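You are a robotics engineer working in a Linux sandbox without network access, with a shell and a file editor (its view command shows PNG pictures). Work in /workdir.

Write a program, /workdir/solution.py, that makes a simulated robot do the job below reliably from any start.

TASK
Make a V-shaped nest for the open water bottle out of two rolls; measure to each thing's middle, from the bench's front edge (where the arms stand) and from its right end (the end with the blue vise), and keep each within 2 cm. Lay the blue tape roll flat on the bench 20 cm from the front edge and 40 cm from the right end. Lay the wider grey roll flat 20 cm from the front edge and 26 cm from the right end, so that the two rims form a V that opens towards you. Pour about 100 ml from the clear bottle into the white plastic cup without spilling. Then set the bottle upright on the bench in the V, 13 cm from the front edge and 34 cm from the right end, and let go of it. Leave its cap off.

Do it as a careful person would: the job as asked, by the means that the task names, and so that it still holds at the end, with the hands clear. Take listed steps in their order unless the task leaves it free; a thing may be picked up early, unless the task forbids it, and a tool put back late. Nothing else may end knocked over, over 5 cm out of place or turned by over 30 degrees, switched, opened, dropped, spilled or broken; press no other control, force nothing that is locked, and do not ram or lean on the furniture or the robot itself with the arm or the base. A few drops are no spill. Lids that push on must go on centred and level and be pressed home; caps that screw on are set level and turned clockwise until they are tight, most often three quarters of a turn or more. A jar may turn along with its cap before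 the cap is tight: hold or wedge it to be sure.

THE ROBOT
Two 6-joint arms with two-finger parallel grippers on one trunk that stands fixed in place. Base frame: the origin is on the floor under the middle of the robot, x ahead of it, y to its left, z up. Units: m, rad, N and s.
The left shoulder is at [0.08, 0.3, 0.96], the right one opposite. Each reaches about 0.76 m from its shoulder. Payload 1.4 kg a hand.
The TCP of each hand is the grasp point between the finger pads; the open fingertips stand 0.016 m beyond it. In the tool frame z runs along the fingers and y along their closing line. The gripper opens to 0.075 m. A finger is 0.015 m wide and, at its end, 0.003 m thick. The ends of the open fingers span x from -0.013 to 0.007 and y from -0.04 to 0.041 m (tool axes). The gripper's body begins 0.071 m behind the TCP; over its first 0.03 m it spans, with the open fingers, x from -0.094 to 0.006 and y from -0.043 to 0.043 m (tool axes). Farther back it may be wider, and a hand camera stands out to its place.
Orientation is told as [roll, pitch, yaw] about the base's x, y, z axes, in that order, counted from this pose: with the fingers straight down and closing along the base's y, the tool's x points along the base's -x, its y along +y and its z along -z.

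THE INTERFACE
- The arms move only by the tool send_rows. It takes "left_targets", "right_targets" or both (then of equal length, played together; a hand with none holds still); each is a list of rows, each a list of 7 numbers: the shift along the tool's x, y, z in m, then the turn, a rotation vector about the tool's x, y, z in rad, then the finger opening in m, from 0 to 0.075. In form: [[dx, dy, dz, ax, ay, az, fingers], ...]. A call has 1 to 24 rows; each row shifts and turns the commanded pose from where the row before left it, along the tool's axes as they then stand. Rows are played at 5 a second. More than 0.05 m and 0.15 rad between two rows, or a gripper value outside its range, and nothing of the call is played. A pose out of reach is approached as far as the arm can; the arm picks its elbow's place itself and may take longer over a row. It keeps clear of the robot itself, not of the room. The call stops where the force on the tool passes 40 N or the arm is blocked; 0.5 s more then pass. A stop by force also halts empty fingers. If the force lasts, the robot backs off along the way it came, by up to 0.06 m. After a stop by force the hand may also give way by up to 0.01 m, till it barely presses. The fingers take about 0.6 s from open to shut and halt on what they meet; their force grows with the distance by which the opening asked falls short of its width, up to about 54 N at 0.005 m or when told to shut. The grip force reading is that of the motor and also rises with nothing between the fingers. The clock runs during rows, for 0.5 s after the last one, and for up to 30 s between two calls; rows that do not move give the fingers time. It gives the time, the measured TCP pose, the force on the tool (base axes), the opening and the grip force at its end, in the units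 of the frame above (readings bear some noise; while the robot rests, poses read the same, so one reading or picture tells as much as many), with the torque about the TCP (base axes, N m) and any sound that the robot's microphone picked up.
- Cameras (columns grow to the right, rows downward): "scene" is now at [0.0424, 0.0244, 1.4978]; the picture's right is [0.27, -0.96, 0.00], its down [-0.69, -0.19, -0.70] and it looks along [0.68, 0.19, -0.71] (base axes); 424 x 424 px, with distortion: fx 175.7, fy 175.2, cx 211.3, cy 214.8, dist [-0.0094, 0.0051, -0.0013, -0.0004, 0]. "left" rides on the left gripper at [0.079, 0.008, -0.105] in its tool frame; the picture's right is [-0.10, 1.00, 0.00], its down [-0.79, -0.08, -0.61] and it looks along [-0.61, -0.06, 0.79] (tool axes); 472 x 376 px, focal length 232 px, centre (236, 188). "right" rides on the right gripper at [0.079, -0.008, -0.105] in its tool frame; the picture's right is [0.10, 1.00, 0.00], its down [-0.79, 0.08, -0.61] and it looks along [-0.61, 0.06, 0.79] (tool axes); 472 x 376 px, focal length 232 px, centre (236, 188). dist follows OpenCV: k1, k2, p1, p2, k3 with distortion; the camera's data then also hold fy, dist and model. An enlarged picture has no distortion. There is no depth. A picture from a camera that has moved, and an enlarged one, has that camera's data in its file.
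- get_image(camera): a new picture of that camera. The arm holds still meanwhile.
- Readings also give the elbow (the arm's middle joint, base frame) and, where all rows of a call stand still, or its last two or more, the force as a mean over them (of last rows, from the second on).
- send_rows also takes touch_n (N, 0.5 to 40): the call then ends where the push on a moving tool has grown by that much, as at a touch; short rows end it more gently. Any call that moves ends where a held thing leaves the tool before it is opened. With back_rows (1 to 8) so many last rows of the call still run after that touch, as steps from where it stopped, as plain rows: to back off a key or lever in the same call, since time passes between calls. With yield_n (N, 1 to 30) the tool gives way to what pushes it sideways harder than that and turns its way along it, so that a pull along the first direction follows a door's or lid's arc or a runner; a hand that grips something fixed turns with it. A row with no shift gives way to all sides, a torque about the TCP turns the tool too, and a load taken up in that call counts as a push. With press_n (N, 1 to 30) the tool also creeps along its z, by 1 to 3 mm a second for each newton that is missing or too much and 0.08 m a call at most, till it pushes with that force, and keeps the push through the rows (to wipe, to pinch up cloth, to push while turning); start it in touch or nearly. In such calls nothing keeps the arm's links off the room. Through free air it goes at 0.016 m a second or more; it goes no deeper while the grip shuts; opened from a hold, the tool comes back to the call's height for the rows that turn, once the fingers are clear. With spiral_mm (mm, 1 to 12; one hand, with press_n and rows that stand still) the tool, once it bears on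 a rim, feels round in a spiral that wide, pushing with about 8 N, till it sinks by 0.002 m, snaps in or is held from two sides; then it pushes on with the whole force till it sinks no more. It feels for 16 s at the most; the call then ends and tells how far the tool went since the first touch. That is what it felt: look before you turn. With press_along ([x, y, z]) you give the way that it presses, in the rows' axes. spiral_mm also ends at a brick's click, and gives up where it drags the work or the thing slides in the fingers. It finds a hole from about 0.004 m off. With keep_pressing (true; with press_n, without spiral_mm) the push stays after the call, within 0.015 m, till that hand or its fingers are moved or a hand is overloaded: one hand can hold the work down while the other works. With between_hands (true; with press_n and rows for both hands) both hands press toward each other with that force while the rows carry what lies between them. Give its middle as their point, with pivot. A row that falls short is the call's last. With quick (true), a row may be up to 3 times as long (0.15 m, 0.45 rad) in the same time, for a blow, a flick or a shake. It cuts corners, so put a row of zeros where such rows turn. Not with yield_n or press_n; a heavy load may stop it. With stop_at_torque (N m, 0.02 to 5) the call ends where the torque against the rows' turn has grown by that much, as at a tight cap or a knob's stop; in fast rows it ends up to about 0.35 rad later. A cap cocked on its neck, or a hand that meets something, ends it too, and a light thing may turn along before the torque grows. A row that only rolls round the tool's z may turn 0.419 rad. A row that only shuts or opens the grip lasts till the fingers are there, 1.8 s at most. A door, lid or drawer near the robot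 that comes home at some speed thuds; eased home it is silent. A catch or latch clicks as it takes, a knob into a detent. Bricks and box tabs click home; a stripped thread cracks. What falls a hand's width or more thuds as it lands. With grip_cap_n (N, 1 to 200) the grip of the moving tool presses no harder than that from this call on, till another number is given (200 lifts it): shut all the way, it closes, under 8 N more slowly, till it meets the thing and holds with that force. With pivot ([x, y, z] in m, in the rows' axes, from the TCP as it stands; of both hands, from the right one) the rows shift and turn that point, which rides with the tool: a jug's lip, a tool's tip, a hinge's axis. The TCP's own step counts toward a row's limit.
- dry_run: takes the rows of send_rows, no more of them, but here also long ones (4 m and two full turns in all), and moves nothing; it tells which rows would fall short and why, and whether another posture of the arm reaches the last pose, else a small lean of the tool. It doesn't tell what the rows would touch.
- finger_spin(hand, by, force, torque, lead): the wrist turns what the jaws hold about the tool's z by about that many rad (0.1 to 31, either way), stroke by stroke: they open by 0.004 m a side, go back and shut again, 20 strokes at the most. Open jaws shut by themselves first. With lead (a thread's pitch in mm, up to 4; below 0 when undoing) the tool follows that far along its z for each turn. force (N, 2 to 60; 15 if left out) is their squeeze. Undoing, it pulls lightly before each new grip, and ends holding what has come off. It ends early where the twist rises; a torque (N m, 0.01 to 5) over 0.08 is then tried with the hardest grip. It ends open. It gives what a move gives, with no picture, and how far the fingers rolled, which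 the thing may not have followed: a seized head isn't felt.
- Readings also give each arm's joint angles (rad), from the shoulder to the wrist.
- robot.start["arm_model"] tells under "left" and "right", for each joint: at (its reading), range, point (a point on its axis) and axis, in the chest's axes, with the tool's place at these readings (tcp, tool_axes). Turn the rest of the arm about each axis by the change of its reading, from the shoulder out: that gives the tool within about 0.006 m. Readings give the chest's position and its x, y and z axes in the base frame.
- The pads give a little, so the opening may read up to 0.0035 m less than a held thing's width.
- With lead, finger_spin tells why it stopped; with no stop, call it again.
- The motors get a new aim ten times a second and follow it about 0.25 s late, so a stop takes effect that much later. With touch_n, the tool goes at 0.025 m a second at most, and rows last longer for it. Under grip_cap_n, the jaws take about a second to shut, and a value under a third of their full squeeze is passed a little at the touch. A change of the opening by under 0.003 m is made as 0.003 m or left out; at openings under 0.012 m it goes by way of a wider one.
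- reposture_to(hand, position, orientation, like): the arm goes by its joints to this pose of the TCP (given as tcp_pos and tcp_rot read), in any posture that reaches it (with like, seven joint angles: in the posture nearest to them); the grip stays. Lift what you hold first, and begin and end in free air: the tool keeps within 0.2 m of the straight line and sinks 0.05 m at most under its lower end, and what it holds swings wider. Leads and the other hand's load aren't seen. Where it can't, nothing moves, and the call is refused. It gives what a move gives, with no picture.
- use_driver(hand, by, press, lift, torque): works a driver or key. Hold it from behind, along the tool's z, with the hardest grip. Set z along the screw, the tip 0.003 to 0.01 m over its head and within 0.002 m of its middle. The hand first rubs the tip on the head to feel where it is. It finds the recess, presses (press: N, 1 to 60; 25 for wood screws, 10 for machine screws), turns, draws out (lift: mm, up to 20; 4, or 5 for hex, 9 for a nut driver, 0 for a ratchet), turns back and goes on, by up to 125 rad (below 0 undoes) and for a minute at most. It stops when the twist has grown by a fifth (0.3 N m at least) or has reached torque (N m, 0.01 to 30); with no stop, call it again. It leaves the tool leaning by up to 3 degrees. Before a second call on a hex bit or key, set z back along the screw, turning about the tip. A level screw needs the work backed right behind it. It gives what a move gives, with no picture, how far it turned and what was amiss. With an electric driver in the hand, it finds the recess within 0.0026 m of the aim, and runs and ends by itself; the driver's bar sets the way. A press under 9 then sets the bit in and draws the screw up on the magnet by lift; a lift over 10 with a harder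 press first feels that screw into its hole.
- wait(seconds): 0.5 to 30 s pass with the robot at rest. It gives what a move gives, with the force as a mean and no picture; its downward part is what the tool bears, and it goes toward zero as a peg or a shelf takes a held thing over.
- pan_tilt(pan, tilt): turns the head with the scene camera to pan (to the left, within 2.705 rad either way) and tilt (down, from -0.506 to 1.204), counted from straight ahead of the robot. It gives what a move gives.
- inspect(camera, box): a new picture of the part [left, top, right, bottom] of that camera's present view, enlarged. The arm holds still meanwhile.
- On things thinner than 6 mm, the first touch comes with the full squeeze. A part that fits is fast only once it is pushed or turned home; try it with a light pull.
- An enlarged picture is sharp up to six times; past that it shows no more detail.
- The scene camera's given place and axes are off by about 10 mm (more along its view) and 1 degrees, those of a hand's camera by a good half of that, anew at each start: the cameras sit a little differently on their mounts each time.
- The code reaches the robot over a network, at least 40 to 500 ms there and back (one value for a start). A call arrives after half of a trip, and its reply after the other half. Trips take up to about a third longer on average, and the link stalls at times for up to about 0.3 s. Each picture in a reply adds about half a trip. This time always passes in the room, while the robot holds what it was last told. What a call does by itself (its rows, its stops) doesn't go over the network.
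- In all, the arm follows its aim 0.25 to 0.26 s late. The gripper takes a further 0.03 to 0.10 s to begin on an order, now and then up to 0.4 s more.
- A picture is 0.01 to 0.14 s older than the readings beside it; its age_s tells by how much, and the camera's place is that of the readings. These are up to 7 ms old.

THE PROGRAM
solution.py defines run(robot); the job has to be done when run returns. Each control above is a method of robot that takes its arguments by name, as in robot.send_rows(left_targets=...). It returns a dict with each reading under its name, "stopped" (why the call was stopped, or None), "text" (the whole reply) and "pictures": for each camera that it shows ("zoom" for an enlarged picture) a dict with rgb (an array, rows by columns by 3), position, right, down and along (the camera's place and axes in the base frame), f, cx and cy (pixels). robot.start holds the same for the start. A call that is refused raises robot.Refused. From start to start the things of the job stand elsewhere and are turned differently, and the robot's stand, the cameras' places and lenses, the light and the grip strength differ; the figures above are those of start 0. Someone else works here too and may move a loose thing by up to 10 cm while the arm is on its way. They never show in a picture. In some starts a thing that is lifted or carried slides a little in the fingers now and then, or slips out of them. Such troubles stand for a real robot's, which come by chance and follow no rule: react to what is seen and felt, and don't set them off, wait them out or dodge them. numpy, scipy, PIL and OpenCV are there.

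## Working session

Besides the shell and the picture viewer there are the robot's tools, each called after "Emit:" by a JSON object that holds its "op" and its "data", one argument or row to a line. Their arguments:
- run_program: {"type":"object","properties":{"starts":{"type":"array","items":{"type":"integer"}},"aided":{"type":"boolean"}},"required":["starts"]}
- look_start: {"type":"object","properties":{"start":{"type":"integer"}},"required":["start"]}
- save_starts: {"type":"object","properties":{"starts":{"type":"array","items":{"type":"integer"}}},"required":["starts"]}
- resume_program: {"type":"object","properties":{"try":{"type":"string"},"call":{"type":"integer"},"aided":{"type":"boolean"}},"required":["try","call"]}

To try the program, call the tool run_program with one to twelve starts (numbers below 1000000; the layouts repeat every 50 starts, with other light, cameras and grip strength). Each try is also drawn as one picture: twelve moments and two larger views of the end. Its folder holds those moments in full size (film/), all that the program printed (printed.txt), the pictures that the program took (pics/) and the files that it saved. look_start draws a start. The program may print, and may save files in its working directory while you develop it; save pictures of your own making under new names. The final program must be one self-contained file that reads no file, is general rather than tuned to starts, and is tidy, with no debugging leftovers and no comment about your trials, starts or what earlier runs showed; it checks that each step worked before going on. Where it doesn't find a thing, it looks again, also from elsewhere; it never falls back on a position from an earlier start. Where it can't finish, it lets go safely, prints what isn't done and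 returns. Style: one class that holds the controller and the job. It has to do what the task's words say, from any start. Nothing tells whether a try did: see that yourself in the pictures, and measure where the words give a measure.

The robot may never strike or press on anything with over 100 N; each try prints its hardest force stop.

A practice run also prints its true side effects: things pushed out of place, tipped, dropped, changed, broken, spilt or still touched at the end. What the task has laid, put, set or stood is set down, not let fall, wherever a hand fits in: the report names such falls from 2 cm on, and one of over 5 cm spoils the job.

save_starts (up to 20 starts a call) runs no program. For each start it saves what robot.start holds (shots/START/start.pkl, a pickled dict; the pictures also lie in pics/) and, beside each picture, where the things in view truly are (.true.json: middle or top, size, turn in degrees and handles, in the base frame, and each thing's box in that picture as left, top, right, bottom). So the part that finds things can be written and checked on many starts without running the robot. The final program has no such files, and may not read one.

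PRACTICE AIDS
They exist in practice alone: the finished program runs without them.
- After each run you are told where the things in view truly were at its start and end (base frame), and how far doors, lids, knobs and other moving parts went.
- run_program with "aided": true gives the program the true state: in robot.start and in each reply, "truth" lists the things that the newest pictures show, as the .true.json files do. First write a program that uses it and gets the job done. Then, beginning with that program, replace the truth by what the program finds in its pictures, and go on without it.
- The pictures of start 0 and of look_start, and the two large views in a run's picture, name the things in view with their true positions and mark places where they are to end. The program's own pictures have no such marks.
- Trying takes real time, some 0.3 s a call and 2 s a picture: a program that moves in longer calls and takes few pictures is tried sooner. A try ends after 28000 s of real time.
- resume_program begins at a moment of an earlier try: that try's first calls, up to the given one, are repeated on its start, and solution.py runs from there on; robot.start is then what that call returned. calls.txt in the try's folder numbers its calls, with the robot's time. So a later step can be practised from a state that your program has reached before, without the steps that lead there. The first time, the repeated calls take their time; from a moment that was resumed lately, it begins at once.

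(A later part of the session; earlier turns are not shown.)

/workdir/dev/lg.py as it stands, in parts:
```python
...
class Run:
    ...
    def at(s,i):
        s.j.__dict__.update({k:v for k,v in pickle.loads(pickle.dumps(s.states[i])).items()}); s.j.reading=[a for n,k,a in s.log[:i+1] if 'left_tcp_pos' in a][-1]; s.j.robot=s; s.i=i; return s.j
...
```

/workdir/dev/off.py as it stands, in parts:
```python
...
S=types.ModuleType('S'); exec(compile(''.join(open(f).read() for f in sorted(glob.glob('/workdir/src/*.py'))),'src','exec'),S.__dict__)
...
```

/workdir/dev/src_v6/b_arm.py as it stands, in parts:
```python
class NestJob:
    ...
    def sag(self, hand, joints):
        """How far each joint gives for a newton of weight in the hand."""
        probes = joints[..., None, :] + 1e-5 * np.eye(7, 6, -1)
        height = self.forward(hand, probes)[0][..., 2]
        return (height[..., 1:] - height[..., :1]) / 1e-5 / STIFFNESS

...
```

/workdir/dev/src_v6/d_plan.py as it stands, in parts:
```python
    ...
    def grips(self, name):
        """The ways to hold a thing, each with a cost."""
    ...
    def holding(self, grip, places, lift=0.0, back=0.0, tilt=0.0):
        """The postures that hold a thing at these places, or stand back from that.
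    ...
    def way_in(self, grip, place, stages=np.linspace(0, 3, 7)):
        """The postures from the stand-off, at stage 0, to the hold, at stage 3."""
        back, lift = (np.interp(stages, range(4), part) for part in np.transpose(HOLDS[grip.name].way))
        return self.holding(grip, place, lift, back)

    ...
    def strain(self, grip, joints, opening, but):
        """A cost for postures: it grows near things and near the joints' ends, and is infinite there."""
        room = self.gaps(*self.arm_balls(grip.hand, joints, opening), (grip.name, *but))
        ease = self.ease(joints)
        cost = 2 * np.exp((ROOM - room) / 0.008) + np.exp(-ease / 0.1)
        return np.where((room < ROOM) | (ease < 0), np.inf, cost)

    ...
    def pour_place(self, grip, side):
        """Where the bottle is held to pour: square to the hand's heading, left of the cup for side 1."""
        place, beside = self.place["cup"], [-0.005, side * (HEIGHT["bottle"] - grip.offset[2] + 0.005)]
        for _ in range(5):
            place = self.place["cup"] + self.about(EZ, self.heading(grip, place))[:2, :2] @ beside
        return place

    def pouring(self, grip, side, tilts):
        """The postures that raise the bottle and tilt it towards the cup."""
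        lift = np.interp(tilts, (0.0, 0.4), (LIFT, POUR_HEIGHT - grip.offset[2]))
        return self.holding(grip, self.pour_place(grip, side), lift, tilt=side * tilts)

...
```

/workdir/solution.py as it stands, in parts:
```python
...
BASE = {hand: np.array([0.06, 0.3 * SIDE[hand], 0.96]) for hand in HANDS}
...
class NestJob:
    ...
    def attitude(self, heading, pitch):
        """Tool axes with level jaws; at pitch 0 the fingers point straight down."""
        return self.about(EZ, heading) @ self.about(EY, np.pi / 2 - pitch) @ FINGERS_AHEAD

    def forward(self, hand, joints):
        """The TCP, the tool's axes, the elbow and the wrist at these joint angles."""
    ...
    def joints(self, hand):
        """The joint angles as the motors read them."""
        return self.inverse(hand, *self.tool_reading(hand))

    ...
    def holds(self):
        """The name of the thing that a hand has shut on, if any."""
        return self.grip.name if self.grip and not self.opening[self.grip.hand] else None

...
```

```bash
cd /workdir; cp dev/final_v6.py solution.py; export PYTHONPATH=dev:$PYTHONPATH OMP_NUM_THREADS=1 OPENBLAS_NUM_THREADS=1; python - <<'E'
L=[l.split() for l in open('runs/026_start623214/calls.txt')]
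for k in (337,387,438,504,554,606,621,665):
    print(k,' '.join(w[3][0]+('%.1f'%(float(w[1])-float(p[1])) if w[3][0]=='s' else '') for p,w in zip(L[k-24:k],L[k-23:k+1])))
E
cat > dev/t54.py <<'E'
# gap between commanded and measured pose while the bottle is held
from lg import *
for d in sorted(sum([glob.glob('runs/%s_start*'%a) for a in sys.argv[1:]],[])):
    R=Run(d); best=None; stops=[]
    for i,(n,k,r) in enumerate(R.log):
        if n!='send_rows' or i<20: continue
        j=R.at(i)
        if j.holds()!='bottle' or j.grip.hand+'_targets' not in k: continue
        h=j.grip.hand; q=j.joints(h); pc,Ac=j.forward(h,j.command[h])[:2]; p,A=j.forward(h,q)[:2]; gap=np.linalg.norm(pc-p)
        row=(gap*1e3,i,np.linalg.norm(p[:2]-S.BASE[h][:2]),np.degrees(j.grip.pitch),np.degrees(np.arccos((A@j.attitude(0.,j.grip.pitch)[2])[2])),np.degrees(j.command[h]-q).round(1),(p-j.forward(h,j.aim[h])[0])[2]*1e3)
        if r['stopped']: stops.append('%.0f%s'%(gap*1e3,'B' if 'blocked' in r['stopped'] else 's'))
        if best is None or row[0]>best[0]: best=row
    print(d[5:],'gap %.0f @%d r %.3f pitch %.0f tilt %.0f %s dz %.0f'%best,stops)
E
python dev/t54.py 027 025 024 018
```

```text
337 s1.7 s1.2 g s2.2 s1.8 s2.5 s2.0 s1.3 g s2.5 s2.0 g s2.6 s1.9 g s2.5 s1.8 g s3.6 s2.1 s3.4 s1.5 r s1.3
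387 s12.1 s1.0 s1.5 s5.4 s5.3 g s2.7 s5.0 g g s2.8 g s2.3 s1.7 g s2.2 s1.7 s2.5 s2.0 s1.8 s3.7 s1.7 r s1.3
438 s1.1 s1.4 s1.5 s5.7 s4.7 g s4.3 s3.3 g g s2.8 g s2.2 s1.8 g s2.2 s1.7 s2.5 s2.1 s1.8 s3.7 s1.6 r s1.3
504 s1.7 s2.5 s2.1 s1.2 s1.3 s1.3 g s2.4 s1.9 g s2.9 s2.3 s2.3 s2.1 g i s2.3 s2.4 s2.3 s1.7 s3.5 s1.5 r s1.3
554 s12.0 s1.0 s1.5 s5.4 s5.4 g s4.0 s2.9 g g s2.7 g s2.1 s1.7 s1.3 g s2.1 s1.7 s2.4 s2.6 s3.7 s1.5 r s1.3
606 s1.4 s1.4 s5.7 s4.5 g s4.2 s3.0 g g s2.9 g s2.2 s1.7 s1.3 g s2.4 s1.7 s2.5 s2.1 s1.8 s3.7 s1.7 r s1.3
621 s2.4 s1.7 s2.5 s2.1 s1.8 s3.7 s1.7 r s1.3 s2.2 s1.5 s1.5 s1.5 s1.3 s2.0 g g s5.9 s2.9 g s3.8 s2.9 r g
665 s1.3 g g s2.9 g s2.3 s1.6 g s2.2 s1.6 s2.5 s2.1 g s2.0 g s3.0 s2.4 s2.7 s2.5 s2.1 s3.4 s1.5 r s1.3
018_start200 gap 70 @1629 r 0.608 pitch 80 tilt 14 [-0.2 -2.3 -3.7 -3.6  0.8  0.6] dz -7 []
018_start208 gap 53 @41 r 0.490 pitch 80 tilt 4 [ 0.  -2.4 -1.9 -4.3 -0.   0.3] dz -3 []
018_start209 gap 61 @383 r 0.563 pitch 80 tilt 16 [-0.1 -2.4 -2.  -5.1  0.5  0.9] dz -5 []
018_start211 gap 66 @348 r 0.575 pitch 80 tilt 10 [-0.5 -2.5 -2.2 -5.8  0.8  0.9] dz -5 []
018_start230 gap 75 @450 r 0.596 pitch 80 tilt 2 [ 0.  -3.4 -2.1 -5.8 -0.2  0.3] dz -12 ['7s', '9s', '75B']
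018_start240 gap 67 @373 r 0.577 pitch 80 tilt 1 [ 0.2 -2.5 -2.3 -5.6  0.1  0.1] dz -3 []
018_start301 gap 98 @48 r 0.674 pitch 80 tilt 3 [-0.  -3.5 -2.8 -8.  -0.1 -0. ] dz -13 ['98B']
018_start302 gap 49 @256 r 0.478 pitch 80 tilt 1 [-0.1 -1.9 -2.  -4.3  0.7  0. ] dz -1 []
018_start312 gap 70 @342 r 0.676 pitch 80 tilt 81 [-0.3 -2.9 -2.2 -4.8  0.3  2. ] dz 1 []
018_start313 gap 57 @106 r 0.457 pitch 66 tilt 2 [ 0.1 -2.1 -2.4 -5.  -0.2  0. ] dz -2 []
018_start317 gap 105 @514 r 0.645 pitch 80 tilt 90 [ -0.4  -3.6  -2.2 -11.1  -0.1   3.2] dz -35 ['12s', '105B']
018_start322 gap 63 @396 r 0.521 pitch 80 tilt 1 [-0.1 -2.7 -1.6 -6.2  0.3  0. ] dz -4 []
024_start404 gap 84 @465 r 0.646 pitch 80 tilt 14 [-0.  -3.4 -2.6 -6.   0.   0.9] dz -12 []
024_start406 gap 72 @306 r 0.581 pitch 80 tilt 19 [-0.4 -3.1 -2.2 -5.7  0.3  0.7] dz -9 []
024_start407 gap 79 @441 r 0.651 pitch 80 tilt 13 [-0.1 -3.2 -2.7 -5.3  0.4  0.6] dz -13 []
024_start410 gap 71 @403 r 0.521 pitch 80 tilt 3 [-0.2 -2.8 -2.8 -5.4  0.5  0.1] dz -1 []
024_start415 gap 70 @96 r 0.549 pitch 80 tilt 5 [ 0.2 -2.7 -2.  -6.8  0.2 -0.2] dz -3 []
024_start416 gap 58 @372 r 0.498 pitch 80 tilt 2 [ 0.2 -3.2 -1.4 -4.8 -0.1  0.1] dz -2 []
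024_start423 gap 67 @293 r 0.637 pitch 80 tilt 1 [-0.  -2.7 -2.  -5.   0.  -0.1] dz -8 []
024_start424 gap 75 @45 r 0.549 pitch 80 tilt 3 [ 0.1 -2.7 -2.4 -7.2 -0.3  0. ] dz -2 []
024_start426 gap 74 @390 r 0.607 pitch 80 tilt 1 [ 0.1 -3.4 -2.2 -4.9 -0.   0.1] dz -6 []
024_start429 gap 64 @586 r 0.589 pitch 80 tilt 12 [-0.1 -3.2 -1.7 -4.4  0.5  0.9] dz -9 []
024_start434 gap 67 @325 r 0.642 pitch 80 tilt 2 [ 0.1 -3.1 -1.9 -4.4  0.6 -0.1] dz -10 []
024_start435 gap 65 @264 r 0.596 pitch 80 tilt 3 [-0.2 -3.3 -1.1 -5.8 -0.2  0. ] dz -3 []
025_start424 gap 80 @496 r 0.608 pitch 80 tilt 12 [ 0.2 -3.3 -2.8 -5.6 -0.   0.8] dz -8 []
025_start426 gap 62 @510 r 0.609 pitch 80 tilt 1 [ 0.2 -3.  -2.3 -3.1  0.1  0. ] dz -5 []
025_start435 gap 66 @239 r 0.603 pitch 80 tilt 4 [-0.2 -3.1 -1.6 -5.1  0.2  0.1] dz -11 ['8s']
027_start623214 gap 76 @340 r 0.645 pitch 80 tilt 14 [ 0.2 -2.7 -3.1 -4.7  0.3  0.7] dz -11 []
```

```bash
cd /workdir; export PYTHONPATH=dev:$PYTHONPATH OMP_NUM_THREADS=1 OPENBLAS_NUM_THREADS=1; cat > /tmp/q.py <<'E'
from lg import *
S.note=lambda *a:None
R=Run('027:623214'); i=[int(l.split()[0]) for l in open(R.dir+'/notes.txt') if ' POUR ' in l][0]; j=R.at(i)
droop=lambda g,q:(4*(j.sag(g.hand,q)**2*S.STIFFNESS).sum(-1))
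print([l.strip() for l in open(R.dir+'/notes.txt') if ' POUR ' in l])
for g in j.grips('bottle'):
    if g.hand=='left' and abs(g.turn)<.7 and g.pitch>1.1:
        q=j.pouring(g,1,np.radians(np.linspace(0,88,18))); p=j.pour_place(g,1)
        wi=j.way_in(g,j.place['bottle'])
        print('%3.0f %2.0f r %.3f droop %.0f..%.0f strain %.2f in %.2f nest %.2f'%(np.degrees(g.turn),np.degrees(g.pitch),np.linalg.norm(p-S.BASE['left'][:2]),droop(g,q).min()*1e3,droop(g,q).max()*1e3,j.strain(g,q,.0625,()).max(),j.strain(g,wi,S.OPEN,()).max(),j.strain(g,j.way_in(g,j.final['bottle']),S.OPEN,()).max()))
g=[g for g in j.grips('bottle') if g.hand=='left' and g.turn==0][0]
for r in (.45,.5,.55,.6,.63,.66,.69,.72): print(r,'%.0f'%(1e3*droop(g,j.holding(g,S.BASE['left'][:2]+[r,0],.014))),end='; ')
E
python /tmp/q.py
```

```text
['304 POUR left [0.0,80.0] 1 True']
-36 80 r 0.717 droop 48..60 strain inf in 0.10 nest 0.01
-36 73 r 0.724 droop 46..62 strain inf in 0.08 nest 0.03
-36 66 r 0.729 droop 43..62 strain inf in 0.38 nest 0.13
-24 80 r 0.694 droop 51..59 strain 0.93 in 0.02 nest 0.00
-24 73 r 0.697 droop 50..59 strain 1.18 in 0.08 nest 0.03
-24 66 r 0.700 droop 48..57 strain 1.29 in 0.34 nest 0.12
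-12 80 r 0.669 droop 53..56 strain 0.93 in 0.02 nest 0.00
-12 73 r 0.669 droop 51..54 strain 1.18 in 0.07 nest 0.03
-12 66 r 0.669 droop 48..51 strain 1.29 in 0.24 nest 0.12
  0 80 r 0.644 droop 48..52 strain 0.93 in 0.03 nest 0.00
  0 73 r 0.642 droop 44..50 strain 1.17 in 0.04 nest 0.03
  0 66 r 0.639 droop 40..47 strain 1.29 in 0.13 nest 0.12
 12 80 r 0.621 droop 40..49 strain 0.93 in 0.02 nest 0.01
 12 73 r 0.615 droop 36..46 strain 1.17 in 0.04 nest 0.03
 12 66 r 0.610 droop 32..44 strain 1.29 in 0.13 nest 0.12
 24 80 r 0.600 droop 32..43 strain 0.93 in 0.01 nest 0.01
 24 73 r 0.591 droop 28..41 strain 1.18 in 0.04 nest 0.03
 24 66 r 0.584 droop 25..39 strain 1.33 in 0.13 nest 0.11
 36 80 r 0.581 droop 25..37 strain 0.95 in 0.02 nest 0.03
 36 73 r 0.570 droop 22..35 strain 1.28 in 0.03 nest 0.02
 36 66 r 0.562 droop 20..34 strain 1.69 in 0.10 nest 0.08
0.45 40; 0.5 42; 0.55 45; 0.6 49; 0.63 51; 0.66 53; 0.69 56; 0.72 58; 
```

```bash
cd /workdir && cmp solution.py dev/final_v6.py && echo same && wc solution.py && python -c "import ast,sys; t=ast.parse(open('solution.py').read()); print([ (type(n).__name__, getattr(n,'name','')) for n in t.body if isinstance(n,(ast.ClassDef,ast.FunctionDef))])" && grep -n -i -E "open\(|pickle|truth|imwrite|\.save|debug|TODO|trial|start [0-9]" solution.py; ls; sed -n 1,330p solution.py
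```

```text
same
 1548  9506 85407 solution.py
[('ClassDef', 'NestJob'), ('FunctionDef', 'run')]
dev
pics
runs
shots
solution.py
src
start0
tab.py
"""Lay two rolls as a V, pour 100 ml from the bottle into the cup, stand the bottle in the V.

The hand cameras survey the bench first; that also tells how far each arm truly lies from its
readings. Then one hand works while the camera of the other watches and measures.
Lengths are in metres and angles in radians, in the base frame.
"""
from collections import Counter
from contextlib import suppress
from functools import partial
from itertools import combinations, islice, product
from types import SimpleNamespace

import cv2
import numpy as np
from scipy import ndimage, sparse
from scipy.optimize import minimize
from scipy.sparse import csgraph
from scipy.sparse.linalg import splu
from scipy.spatial import cKDTree
from scipy.spatial.transform import Rotation

# The job. Places are (from the bench's front edge, from its right end).
GOALS = {"tape": (0.20, 0.40), "grey": (0.20, 0.26), "bottle": (0.13, 0.34)}
TOLERANCE = 0.02
CUP_LEEWAY = 0.05
POUR_ML, ENOUGH_ML, MOST_ML = 100.0, 88.0, 120.0
MOST_STEPS = 30

# The bench and the things on it.
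BENCH_Z = 0.86
LIPPING = 0.004  # the strip on the top's front edge, which the measures leave out
MAP_SHAPE, MAP_STEP = (125, 250), 0.004
CLUTTER_HEIGHT = 0.045
THINGS = ("tape", "grey", "cup", "bottle")
RADIUS = {"tape": 0.056, "grey": 0.070, "cup": 0.039, "bottle": 0.032}
HEIGHT = {"tape": 0.036, "grey": 0.022, "cup": 0.085, "bottle": 0.213}
REACH = {"tape": 0.685, "grey": 0.655, "cup": 0.728, "bottle": 0.745}
# How well a thing's outline must fit the pictures; things are sought in this order.
LEAST_FIT = {"bottle": 0.38, "tape": 0.55, "grey": 0.52, "cup": 0.35}
# Circles that show as edges: radius, height, and whether the far half shows too from above.
CIRCLES = {
    "tape": [(0.056, 0.036, True), (0.038, 0.036, True), (0.056, 0.0, False)],
    "grey": [(0.070, 0.022, True), (0.028, 0.022, True), (0.070, 0.0, False)],
    "cup": [(0.0408, 0.085, True), (0.0365, 0.0, False)],
    "bottle": [(0.0322, 0.0595, False), (0.0322, 0.1095, False), (0.030, 0.0005, False),
               (0.016, 0.197, False)],
}
# Flanks that show as edges: radius and height at their lower and at their upper end.
FLANKS = {
    "tape": [(0.056, 0.0, 0.056, 0.036)],
    "grey": [(0.070, 0.0, 0.070, 0.022)],
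    "cup": [(0.0365, 0.0, 0.0412, 0.085)],
    "bottle": [(0.032, 0.01, 0.032, 0.06), (0.032, 0.06, 0.032, 0.11), (0.032, 0.11, 0.032, 0.14)],
}

# How each thing is held. Rolls and cup are pinched by the wall, at a radius, no deeper than a depth
# and along no more than a chord. Then the jaws' opening before, their width (give or take) and
# force on it, its weight, the tool's pitches in degrees (best first), and the way in (back, up).
FROM_ABOVE = ((0.04, 0.065), (0.0, 0.055), (0.0, 0.033), (0.0, 0.0))
FROM_BEHIND = ((0.085, 0.025), (0.06, 0.0), (0.035, 0.0), (0.0, 0.0))
HOLDS = {
    "tape": SimpleNamespace(wall=0.045, depth=0.027, chord=0.04, opening=0.05,
                            width=0.023, give=0.007, force=40, weight=1.0,
                            pitches=(42, 35, 48, 28, 53, 57), way=FROM_ABOVE),
    "grey": SimpleNamespace(wall=0.048, depth=0.019, chord=0.036, opening=0.07,
                            width=0.044, give=0.008, force=50, weight=1.5,
                            pitches=(32, 40, 25, 47), way=FROM_ABOVE),
    "cup": SimpleNamespace(wall=0.038, depth=0.025, chord=0.04, opening=0.04,
                           width=0.007, give=0.0055, force=20, weight=0.2,
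                           pitches=(45, 52, 36, 58, 64, 70, 76), way=FROM_ABOVE),
    "bottle": SimpleNamespace(wall=0.0, opening=0.075,
                              width=0.0625, give=0.003, force=40, weight=4.0,
                              pitches=(80, 73, 66, 58, 50), way=FROM_BEHIND),
}
FIRST_TILT, MOST_TILT = 56.0, 88.0
CUP_FLOOR, CUP_INSIDE, CUP_FLARE = 0.004, 0.035, 0.055
LEVELS = np.arange(CUP_FLOOR, 0.06, 0.00025)
LIFT = 0.014
POUR_HEIGHT = 0.15
BOTTLE_BALLS = np.array([[0.02, 0.035], [0.05, 0.034], [0.08, 0.034], [0.11, 0.034], [0.138, 0.032],
                         [0.162, 0.023], [0.182, 0.016], [0.199, 0.018]])
ROOM = 0.008
MOVE_COST = 1.5

# The arms. Joints: swing, shoulder, elbow, wrist pitch, wrist yaw, roll.
HANDS = ("left", "right")
OTHER = {"left": "right", "right": "left"}
SIDE = {"left": 1.0, "right": -1.0}
BASE = {hand: np.array([0.06, 0.3 * SIDE[hand], 0.96]) for hand in HANDS}
JOINT_MIN = np.array([-1.4, -1.5, 0.3, -1.53, -1.53, -2.05])
JOINT_MAX = np.array([1.4, 2.05, 3.05, 1.53, 1.53, 2.05])
JOINT_MARGIN = np.array([0.06, 0.06, 0.15, 0.06, 0.06, 0.06])
STIFFNESS = np.array([80.0, 80.0, 80.0, 10.0, 10.0, 10.0])
FRICTION = np.radians([0.2, 0.5, 0.55, 0.5, 0.2, 0.25])
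OPEN = 0.075
EX, EY, EZ = AXES = np.eye(3)
SKEW = np.cross(AXES[:, None], AXES)
FINGERS_AHEAD = np.array([[0.0, 0.0, 1.0], [0.0, 1.0, 0.0], [-1.0, 0.0, 0.0]])
# Balls that fill out the hand, in tool axes: x, y, z, radius. A finger's y counts from its pad.
FINGER_BALLS = np.array([
    [-0.003, 0.002, 0.009, 0.008], [-0.005, 0.003, -0.003, 0.011], [-0.005, 0.005, -0.018, 0.012],
    [-0.026, 0.004, -0.016, 0.012], [-0.004, 0.007, -0.038, 0.013], [-0.025, 0.006, -0.038, 0.013],
    [-0.046, 0.006, -0.036, 0.013], [-0.066, 0.007, -0.046, 0.012], [-0.001, 0.012, -0.064, 0.014],
    [-0.028, 0.012, -0.064, 0.015], [-0.055, 0.012, -0.064, 0.015], [-0.082, 0.012, -0.061, 0.016]])
PALM_BALLS = np.array(
    [[x, y, -0.088, 0.019] for x in (-0.01, -0.046, -0.082) for y in (-0.028, 0.0, 0.028)]
    + [[-0.044, 0.0, z, 0.038] for z in (-0.13, -0.165, -0.2)])
CAMERA_BALLS = np.array([[0.04, 0.0, -0.11, 0.012], [0.082, 0.0, -0.11, 0.02]])

# An arm's faults, and how large they may be: joint offsets, its camera's shift and turn, its shift.
FAULT_SPREAD = np.array([0.01] * 3 + [0.04] * 3 + [0.007] * 3 + [0.01] * 3 + [0.012, 0.005, 0.005])
PLAY_SPREAD = 0.005
ANCHOR = np.array([-0.4, 0.0, 1.2])

# Postures of the right arm, mirrored for the left, that look at the bench from above it.
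SURVEY = np.array([
    [0.10, -0.26, 1.48, 1.34, 0.48, 0.16],
    [0.60, -0.33, 1.29, 1.42, 0.00, 0.23],
    [0.42, -0.22, 1.06, 1.39, -0.41, -0.83],
    [0.85, -0.24, 1.35, 1.38, -0.70, -1.77],
    [0.10, 0.45, 0.95, 0.55, 0.00, -0.60],
    [0.03, 0.10, 0.88, 1.42, 1.02, 1.08],
    [0.10, -0.15, 0.65, 1.42, 0.65, 1.88],
    [-0.10, -0.30, 1.36, 1.42, 0.00, 0.00],
])


class NestJob:
    """The controller and the job."""

    def __init__(self, robot):
        self.robot = robot
        self.reading = robot.start
        self.random = np.random.default_rng(0)
        self.opening = dict.fromkeys(HANDS, OPEN)
        self.command = {hand: self.joints(hand) for hand in HANDS}
        self.aim, self.load, self.slack, self.trim, self.mount = {}, {}, {}, {}, {}
        for hand in HANDS:
            self.take_over(hand)
            tcp, axes = self.tool_reading(hand)
            picture = robot.start["pictures"][hand]
            lens = np.array([picture["right"], picture["down"], picture["along"]]).T
            self.mount[hand] = (axes.T @ (picture["position"] - tcp),
                                Rotation.from_matrix(axes.T @ lens).as_matrix())
        self.fault = {hand: np.zeros(15) for hand in HANDS}
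        self.bench = np.zeros(3)
        self.place, self.final, self.done = {}, {}, []
        self.mishaps, self.set_downs, self.misjudged = Counter(), Counter(), {}
        self.cup_home, self.cup_leeway = None, CUP_LEEWAY
        self.grip = None
        self.poured = 0.0

    # ------------------------------------------------------------------ kinematics

    @staticmethod
    def about(axis, angle):
        """Rotation matrices about unit axes."""
        skew, angle = axis.dot(SKEW), np.asarray(angle)[..., None, None]
        return AXES + np.sin(angle) * skew + (1 - np.cos(angle)) * (skew @ skew)

    def turn(self, vector):
        """Rotation matrices of rotation vectors."""
        angle = np.linalg.norm(vector, axis=-1)
        return self.about(vector / (angle[..., None] + 1e-15), angle)

    def attitude(self, heading, pitch):
        """Tool axes with level jaws; at pitch 0 the fingers point straight down."""
        return self.about(EZ, heading) @ self.about(EY, np.pi / 2 - pitch) @ FINGERS_AHEAD

    def forward(self, hand, joints):
        """The TCP, the tool's axes, the elbow and the wrist at these joint angles."""
        swing, shoulder, bend, pitch, yaw, roll = np.moveaxis(joints, -1, 0)
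        axes = self.about(EZ, swing)
        point = BASE[hand] + axes @ [0.02, 0, 0]
        axes = axes @ self.about(EY, shoulder)
        elbow = point + axes @ [0, 0, 0.264]
        axes = axes @ self.about(EY, bend - np.pi / 2)
        wrist = elbow + axes @ [0.245, 0, 0.06]
        axes = axes @ self.about(EY, pitch)
        point = wrist + axes @ [0.074, 0, 0]
        axes = axes @ self.about(EZ, yaw) @ self.about(EX, roll)
        return point + axes @ [0.1663, 0, -0.044], axes @ FINGERS_AHEAD, elbow, wrist

    def inverse(self, hand, tcp, axes):
        """Joint angles for a tool pose; out of reach, the elbow comes out straight or folded."""
        x, y, z = np.moveaxis(tcp - axes @ [0.044, 0, 0.1663] - BASE[hand], -1, 0)
        swing = np.arctan2(y, x)
        rest = self.about(EZ, -swing) @ axes @ FINGERS_AHEAD.T
        yaw = np.arcsin(np.clip(rest[..., 1, 0], -1, 1))
        slope = np.arctan2(-rest[..., 2, 0], rest[..., 0, 0])
        rest = self.about(EZ, -yaw) @ self.about(EY, -slope) @ rest
        roll = np.arctan2(rest[..., 2, 1], rest[..., 1, 1])
        out = np.hypot(x, y) - 0.02 - 0.074 * np.cos(slope)
        rise = z + 0.074 * np.sin(slope)
        upper, lower = 0.264, np.hypot(0.245, 0.06)
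        knee = np.arccos(np.clip((out ** 2 + rise ** 2 - upper ** 2 - lower ** 2)
                                 / (2 * upper * lower), -1, 1))
        shoulder = (np.arctan2(out, rise)
                    - np.arctan2(lower * np.sin(knee), upper + lower * np.cos(knee)))
        bend = knee + np.arctan2(0.06, 0.245)
        return np.stack([swing, shoulder, bend, slope - shoulder - bend + np.pi / 2, yaw, roll], -1)

    def tool_reading(self, hand):
        """The TCP and the tool's axes as the robot reads them."""
        turned = Rotation.from_euler("xyz", self.reading[hand + "_tcp_rot"]).as_matrix()
        return np.array(self.reading[hand + "_tcp_pos"]), turned @ np.diag([-1.0, 1.0, -1.0])

    def joints(self, hand):
        """The joint angles as the motors read them."""
        return self.inverse(hand, *self.tool_reading(hand))

    def pose_at(self, hand, joints):
        """Where the tool truly is when the motors read these angles."""
        tcp, axes = self.forward(hand, joints + self.fault[hand][:6])[:2]
        return tcp + self.fault[hand][12:], axes

    def joints_for(self, hand, tcp, axes):
        """What the motors must read for the tool to be truly at this pose."""
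        return self.inverse(hand, tcp - self.fault[hand][12:], axes) - self.fault[hand][:6]

    def sag(self, hand, joints):
        """How far each joint gives for a newton of weight in the hand."""
        probes = joints[..., None, :] + 1e-5 * np.eye(7, 6, -1)
        height = self.forward(hand, probes)[0][..., 2]
        return (height[..., 1:] - height[..., :1]) / 1e-5 / STIFFNESS

    # ------------------------------------------------------------------ motion

    def take_over(self, hand):
        """Make the pose that the arm has its aim, with nothing added for friction or load."""
        self.aim[hand], self.load[hand] = self.joints(hand), 0.0
        self.slack[hand], self.trim[hand] = np.zeros(6), np.zeros(6)

    def halt(self, hand):
        """Have the robot and the program both go on from where the arm is."""
        self.take_over(hand)
        self.command[hand] = self.aim[hand]
        with suppress(self.robot.Refused):
            self.reading = self.robot.reposture_to(
                hand=hand, position=self.reading[hand + "_tcp_pos"],
                orientation=self.reading[hand + "_tcp_rot"], like=self.reading[hand + "_joint angles"])

    def rows_along(self, hand, path, load):
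        """Rows that lead the soft joints along a path, allowing for friction and for the load."""
        commands = [self.command[hand]]
        loads = np.linspace(self.load[hand], load, len(path) + 1)[1:]
        for aim, lift in zip(path, loads[:, None] * self.sag(hand, path)):
            step = aim - self.aim[hand]
            self.slack[hand] = np.clip(self.slack[hand] + step / 0.003, -1, 1)
            if not load:
                self.trim[hand] = self.trim[hand] * np.exp(-np.abs(step).max() / 0.2)
            self.aim[hand] = aim
            lead = FRICTION * self.slack[hand] + self.trim[hand] + lift
            commands.append(np.clip(aim + lead, JOINT_MIN, JOINT_MAX))
        self.command[hand], self.load[hand] = commands[-1], load
        while True:
            tcp, axes = self.forward(hand, np.array(commands))[:2]
            shifts = np.einsum("nji,nj->ni", axes[:-1], np.diff(tcp, axis=0))
            turns = Rotation.from_matrix(axes[:-1].transpose(0, 2, 1) @ axes[1:]).as_rotvec()
            size = np.maximum(np.linalg.norm(shifts, axis=1) / 0.048,
                              np.linalg.norm(turns, axis=1) / 0.145)
            if size.max() < 1:
                return np.hstack([shifts, turns]).tolist()
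            at = size.argmax()
            commands.insert(at + 1, (commands[at] + commands[at + 1]) / 2)

    def play(self, paths, load=None, rest=1, **options):
        """Lead each hand along its joint path; `load` is the weight it carries by the end."""
        rows = {hand: self.rows_along(hand, np.atleast_2d(path),
                                      self.load[hand] if load is None else load)
                for hand, path in paths.items()}
        count = max(map(len, rows.values())) + rest
        for hand, steps in rows.items():
            steps += [[0.0] * 6] * (count - len(steps))
            rows[hand] = [step + [float(self.opening[hand])] for step in steps]
        for first in range(0, count, 24):
            self.reading = self.robot.send_rows(
                **{hand + "_targets": rows[hand][first:first + 24] for hand in rows}, **options)
            stopped = self.reading["stopped"] or ""
            if stopped or "out of reach" in self.reading["text"]:
                for hand in rows:
                    if self.load[hand] and "blocked" in stopped:
                        # The robot has dropped the lead that bore the load, and the arm is sinking.
                        self.command[hand], self.trim[hand] = self.aim[hand], np.zeros(6)
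                    else:
                        self.halt(hand)
                raise RuntimeError(stopped or "a pose was out of reach")

    def swing(self, hand, goal, pace=0.03):
        """A path straight in the joints, with the tool going about `pace` a row."""
        start = self.aim[hand]
        tcp, axes = self.forward(hand, np.linspace(start, goal, 9))[:2]
        travel = np.linalg.norm(np.diff(tcp, axis=0), axis=1).sum()
        turned = Rotation.from_matrix(axes[:-1].transpose(0, 2, 1) @ axes[1:]).magnitude().sum()
        count = int(max(travel, turned / 3.5, np.abs(goal - start).max() / 3.5) / pace) + 1
        return np.linspace(start, goal, count + 1)[1:]

    def line(self, hand, tcp, axes, pace):
        """A path along which the tool goes straight to a pose, about `pace` a row."""
        start, facing = self.pose_at(hand, self.aim[hand])
        twist = Rotation.from_matrix(axes @ facing.T).as_rotvec()
        count = int(max(np.linalg.norm(tcp - start), np.linalg.norm(twist) / 4) / pace) + 1
        share = np.linspace(0, 1, count + 1)[1:, None]
        return self.joints_for(hand, start + share * (tcp - start),
                               self.turn(share * twist) @ facing)

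    def correct(self, hand):
        """Add most of what the joints lack to their next commands."""
        lack = self.aim[hand] - self.joints(hand)
        self.trim[hand] = np.clip(self.trim[hand] + 0.8 * lack, -0.05, 0.05)

    def lag(self, hand):
        """How far the tool is from where it was sent."""
        return self.pose_at(hand, self.joints(hand))[0] - self.pose_at(hand, self.aim[hand])[0]

    def settle(self, hand, within, tries=5):
        """Nudge the arm in free air until the tool is where it should be."""
        for _ in range(tries):
            if (np.linalg.norm(self.lag(hand)) < within
                    and np.abs(self.aim[hand] - self.joints(hand)).max() < 8 * within):
                return
            self.correct(hand)
            self.play({hand: self.aim[hand]})

    def creep(self, hand, path, stride=4):
        """Follow a path closely, correcting the joints every few rows."""
        for first in range(0, len(path), stride):
            if first:
                self.correct(hand)
            self.play({hand: path[first:first + stride]})
```

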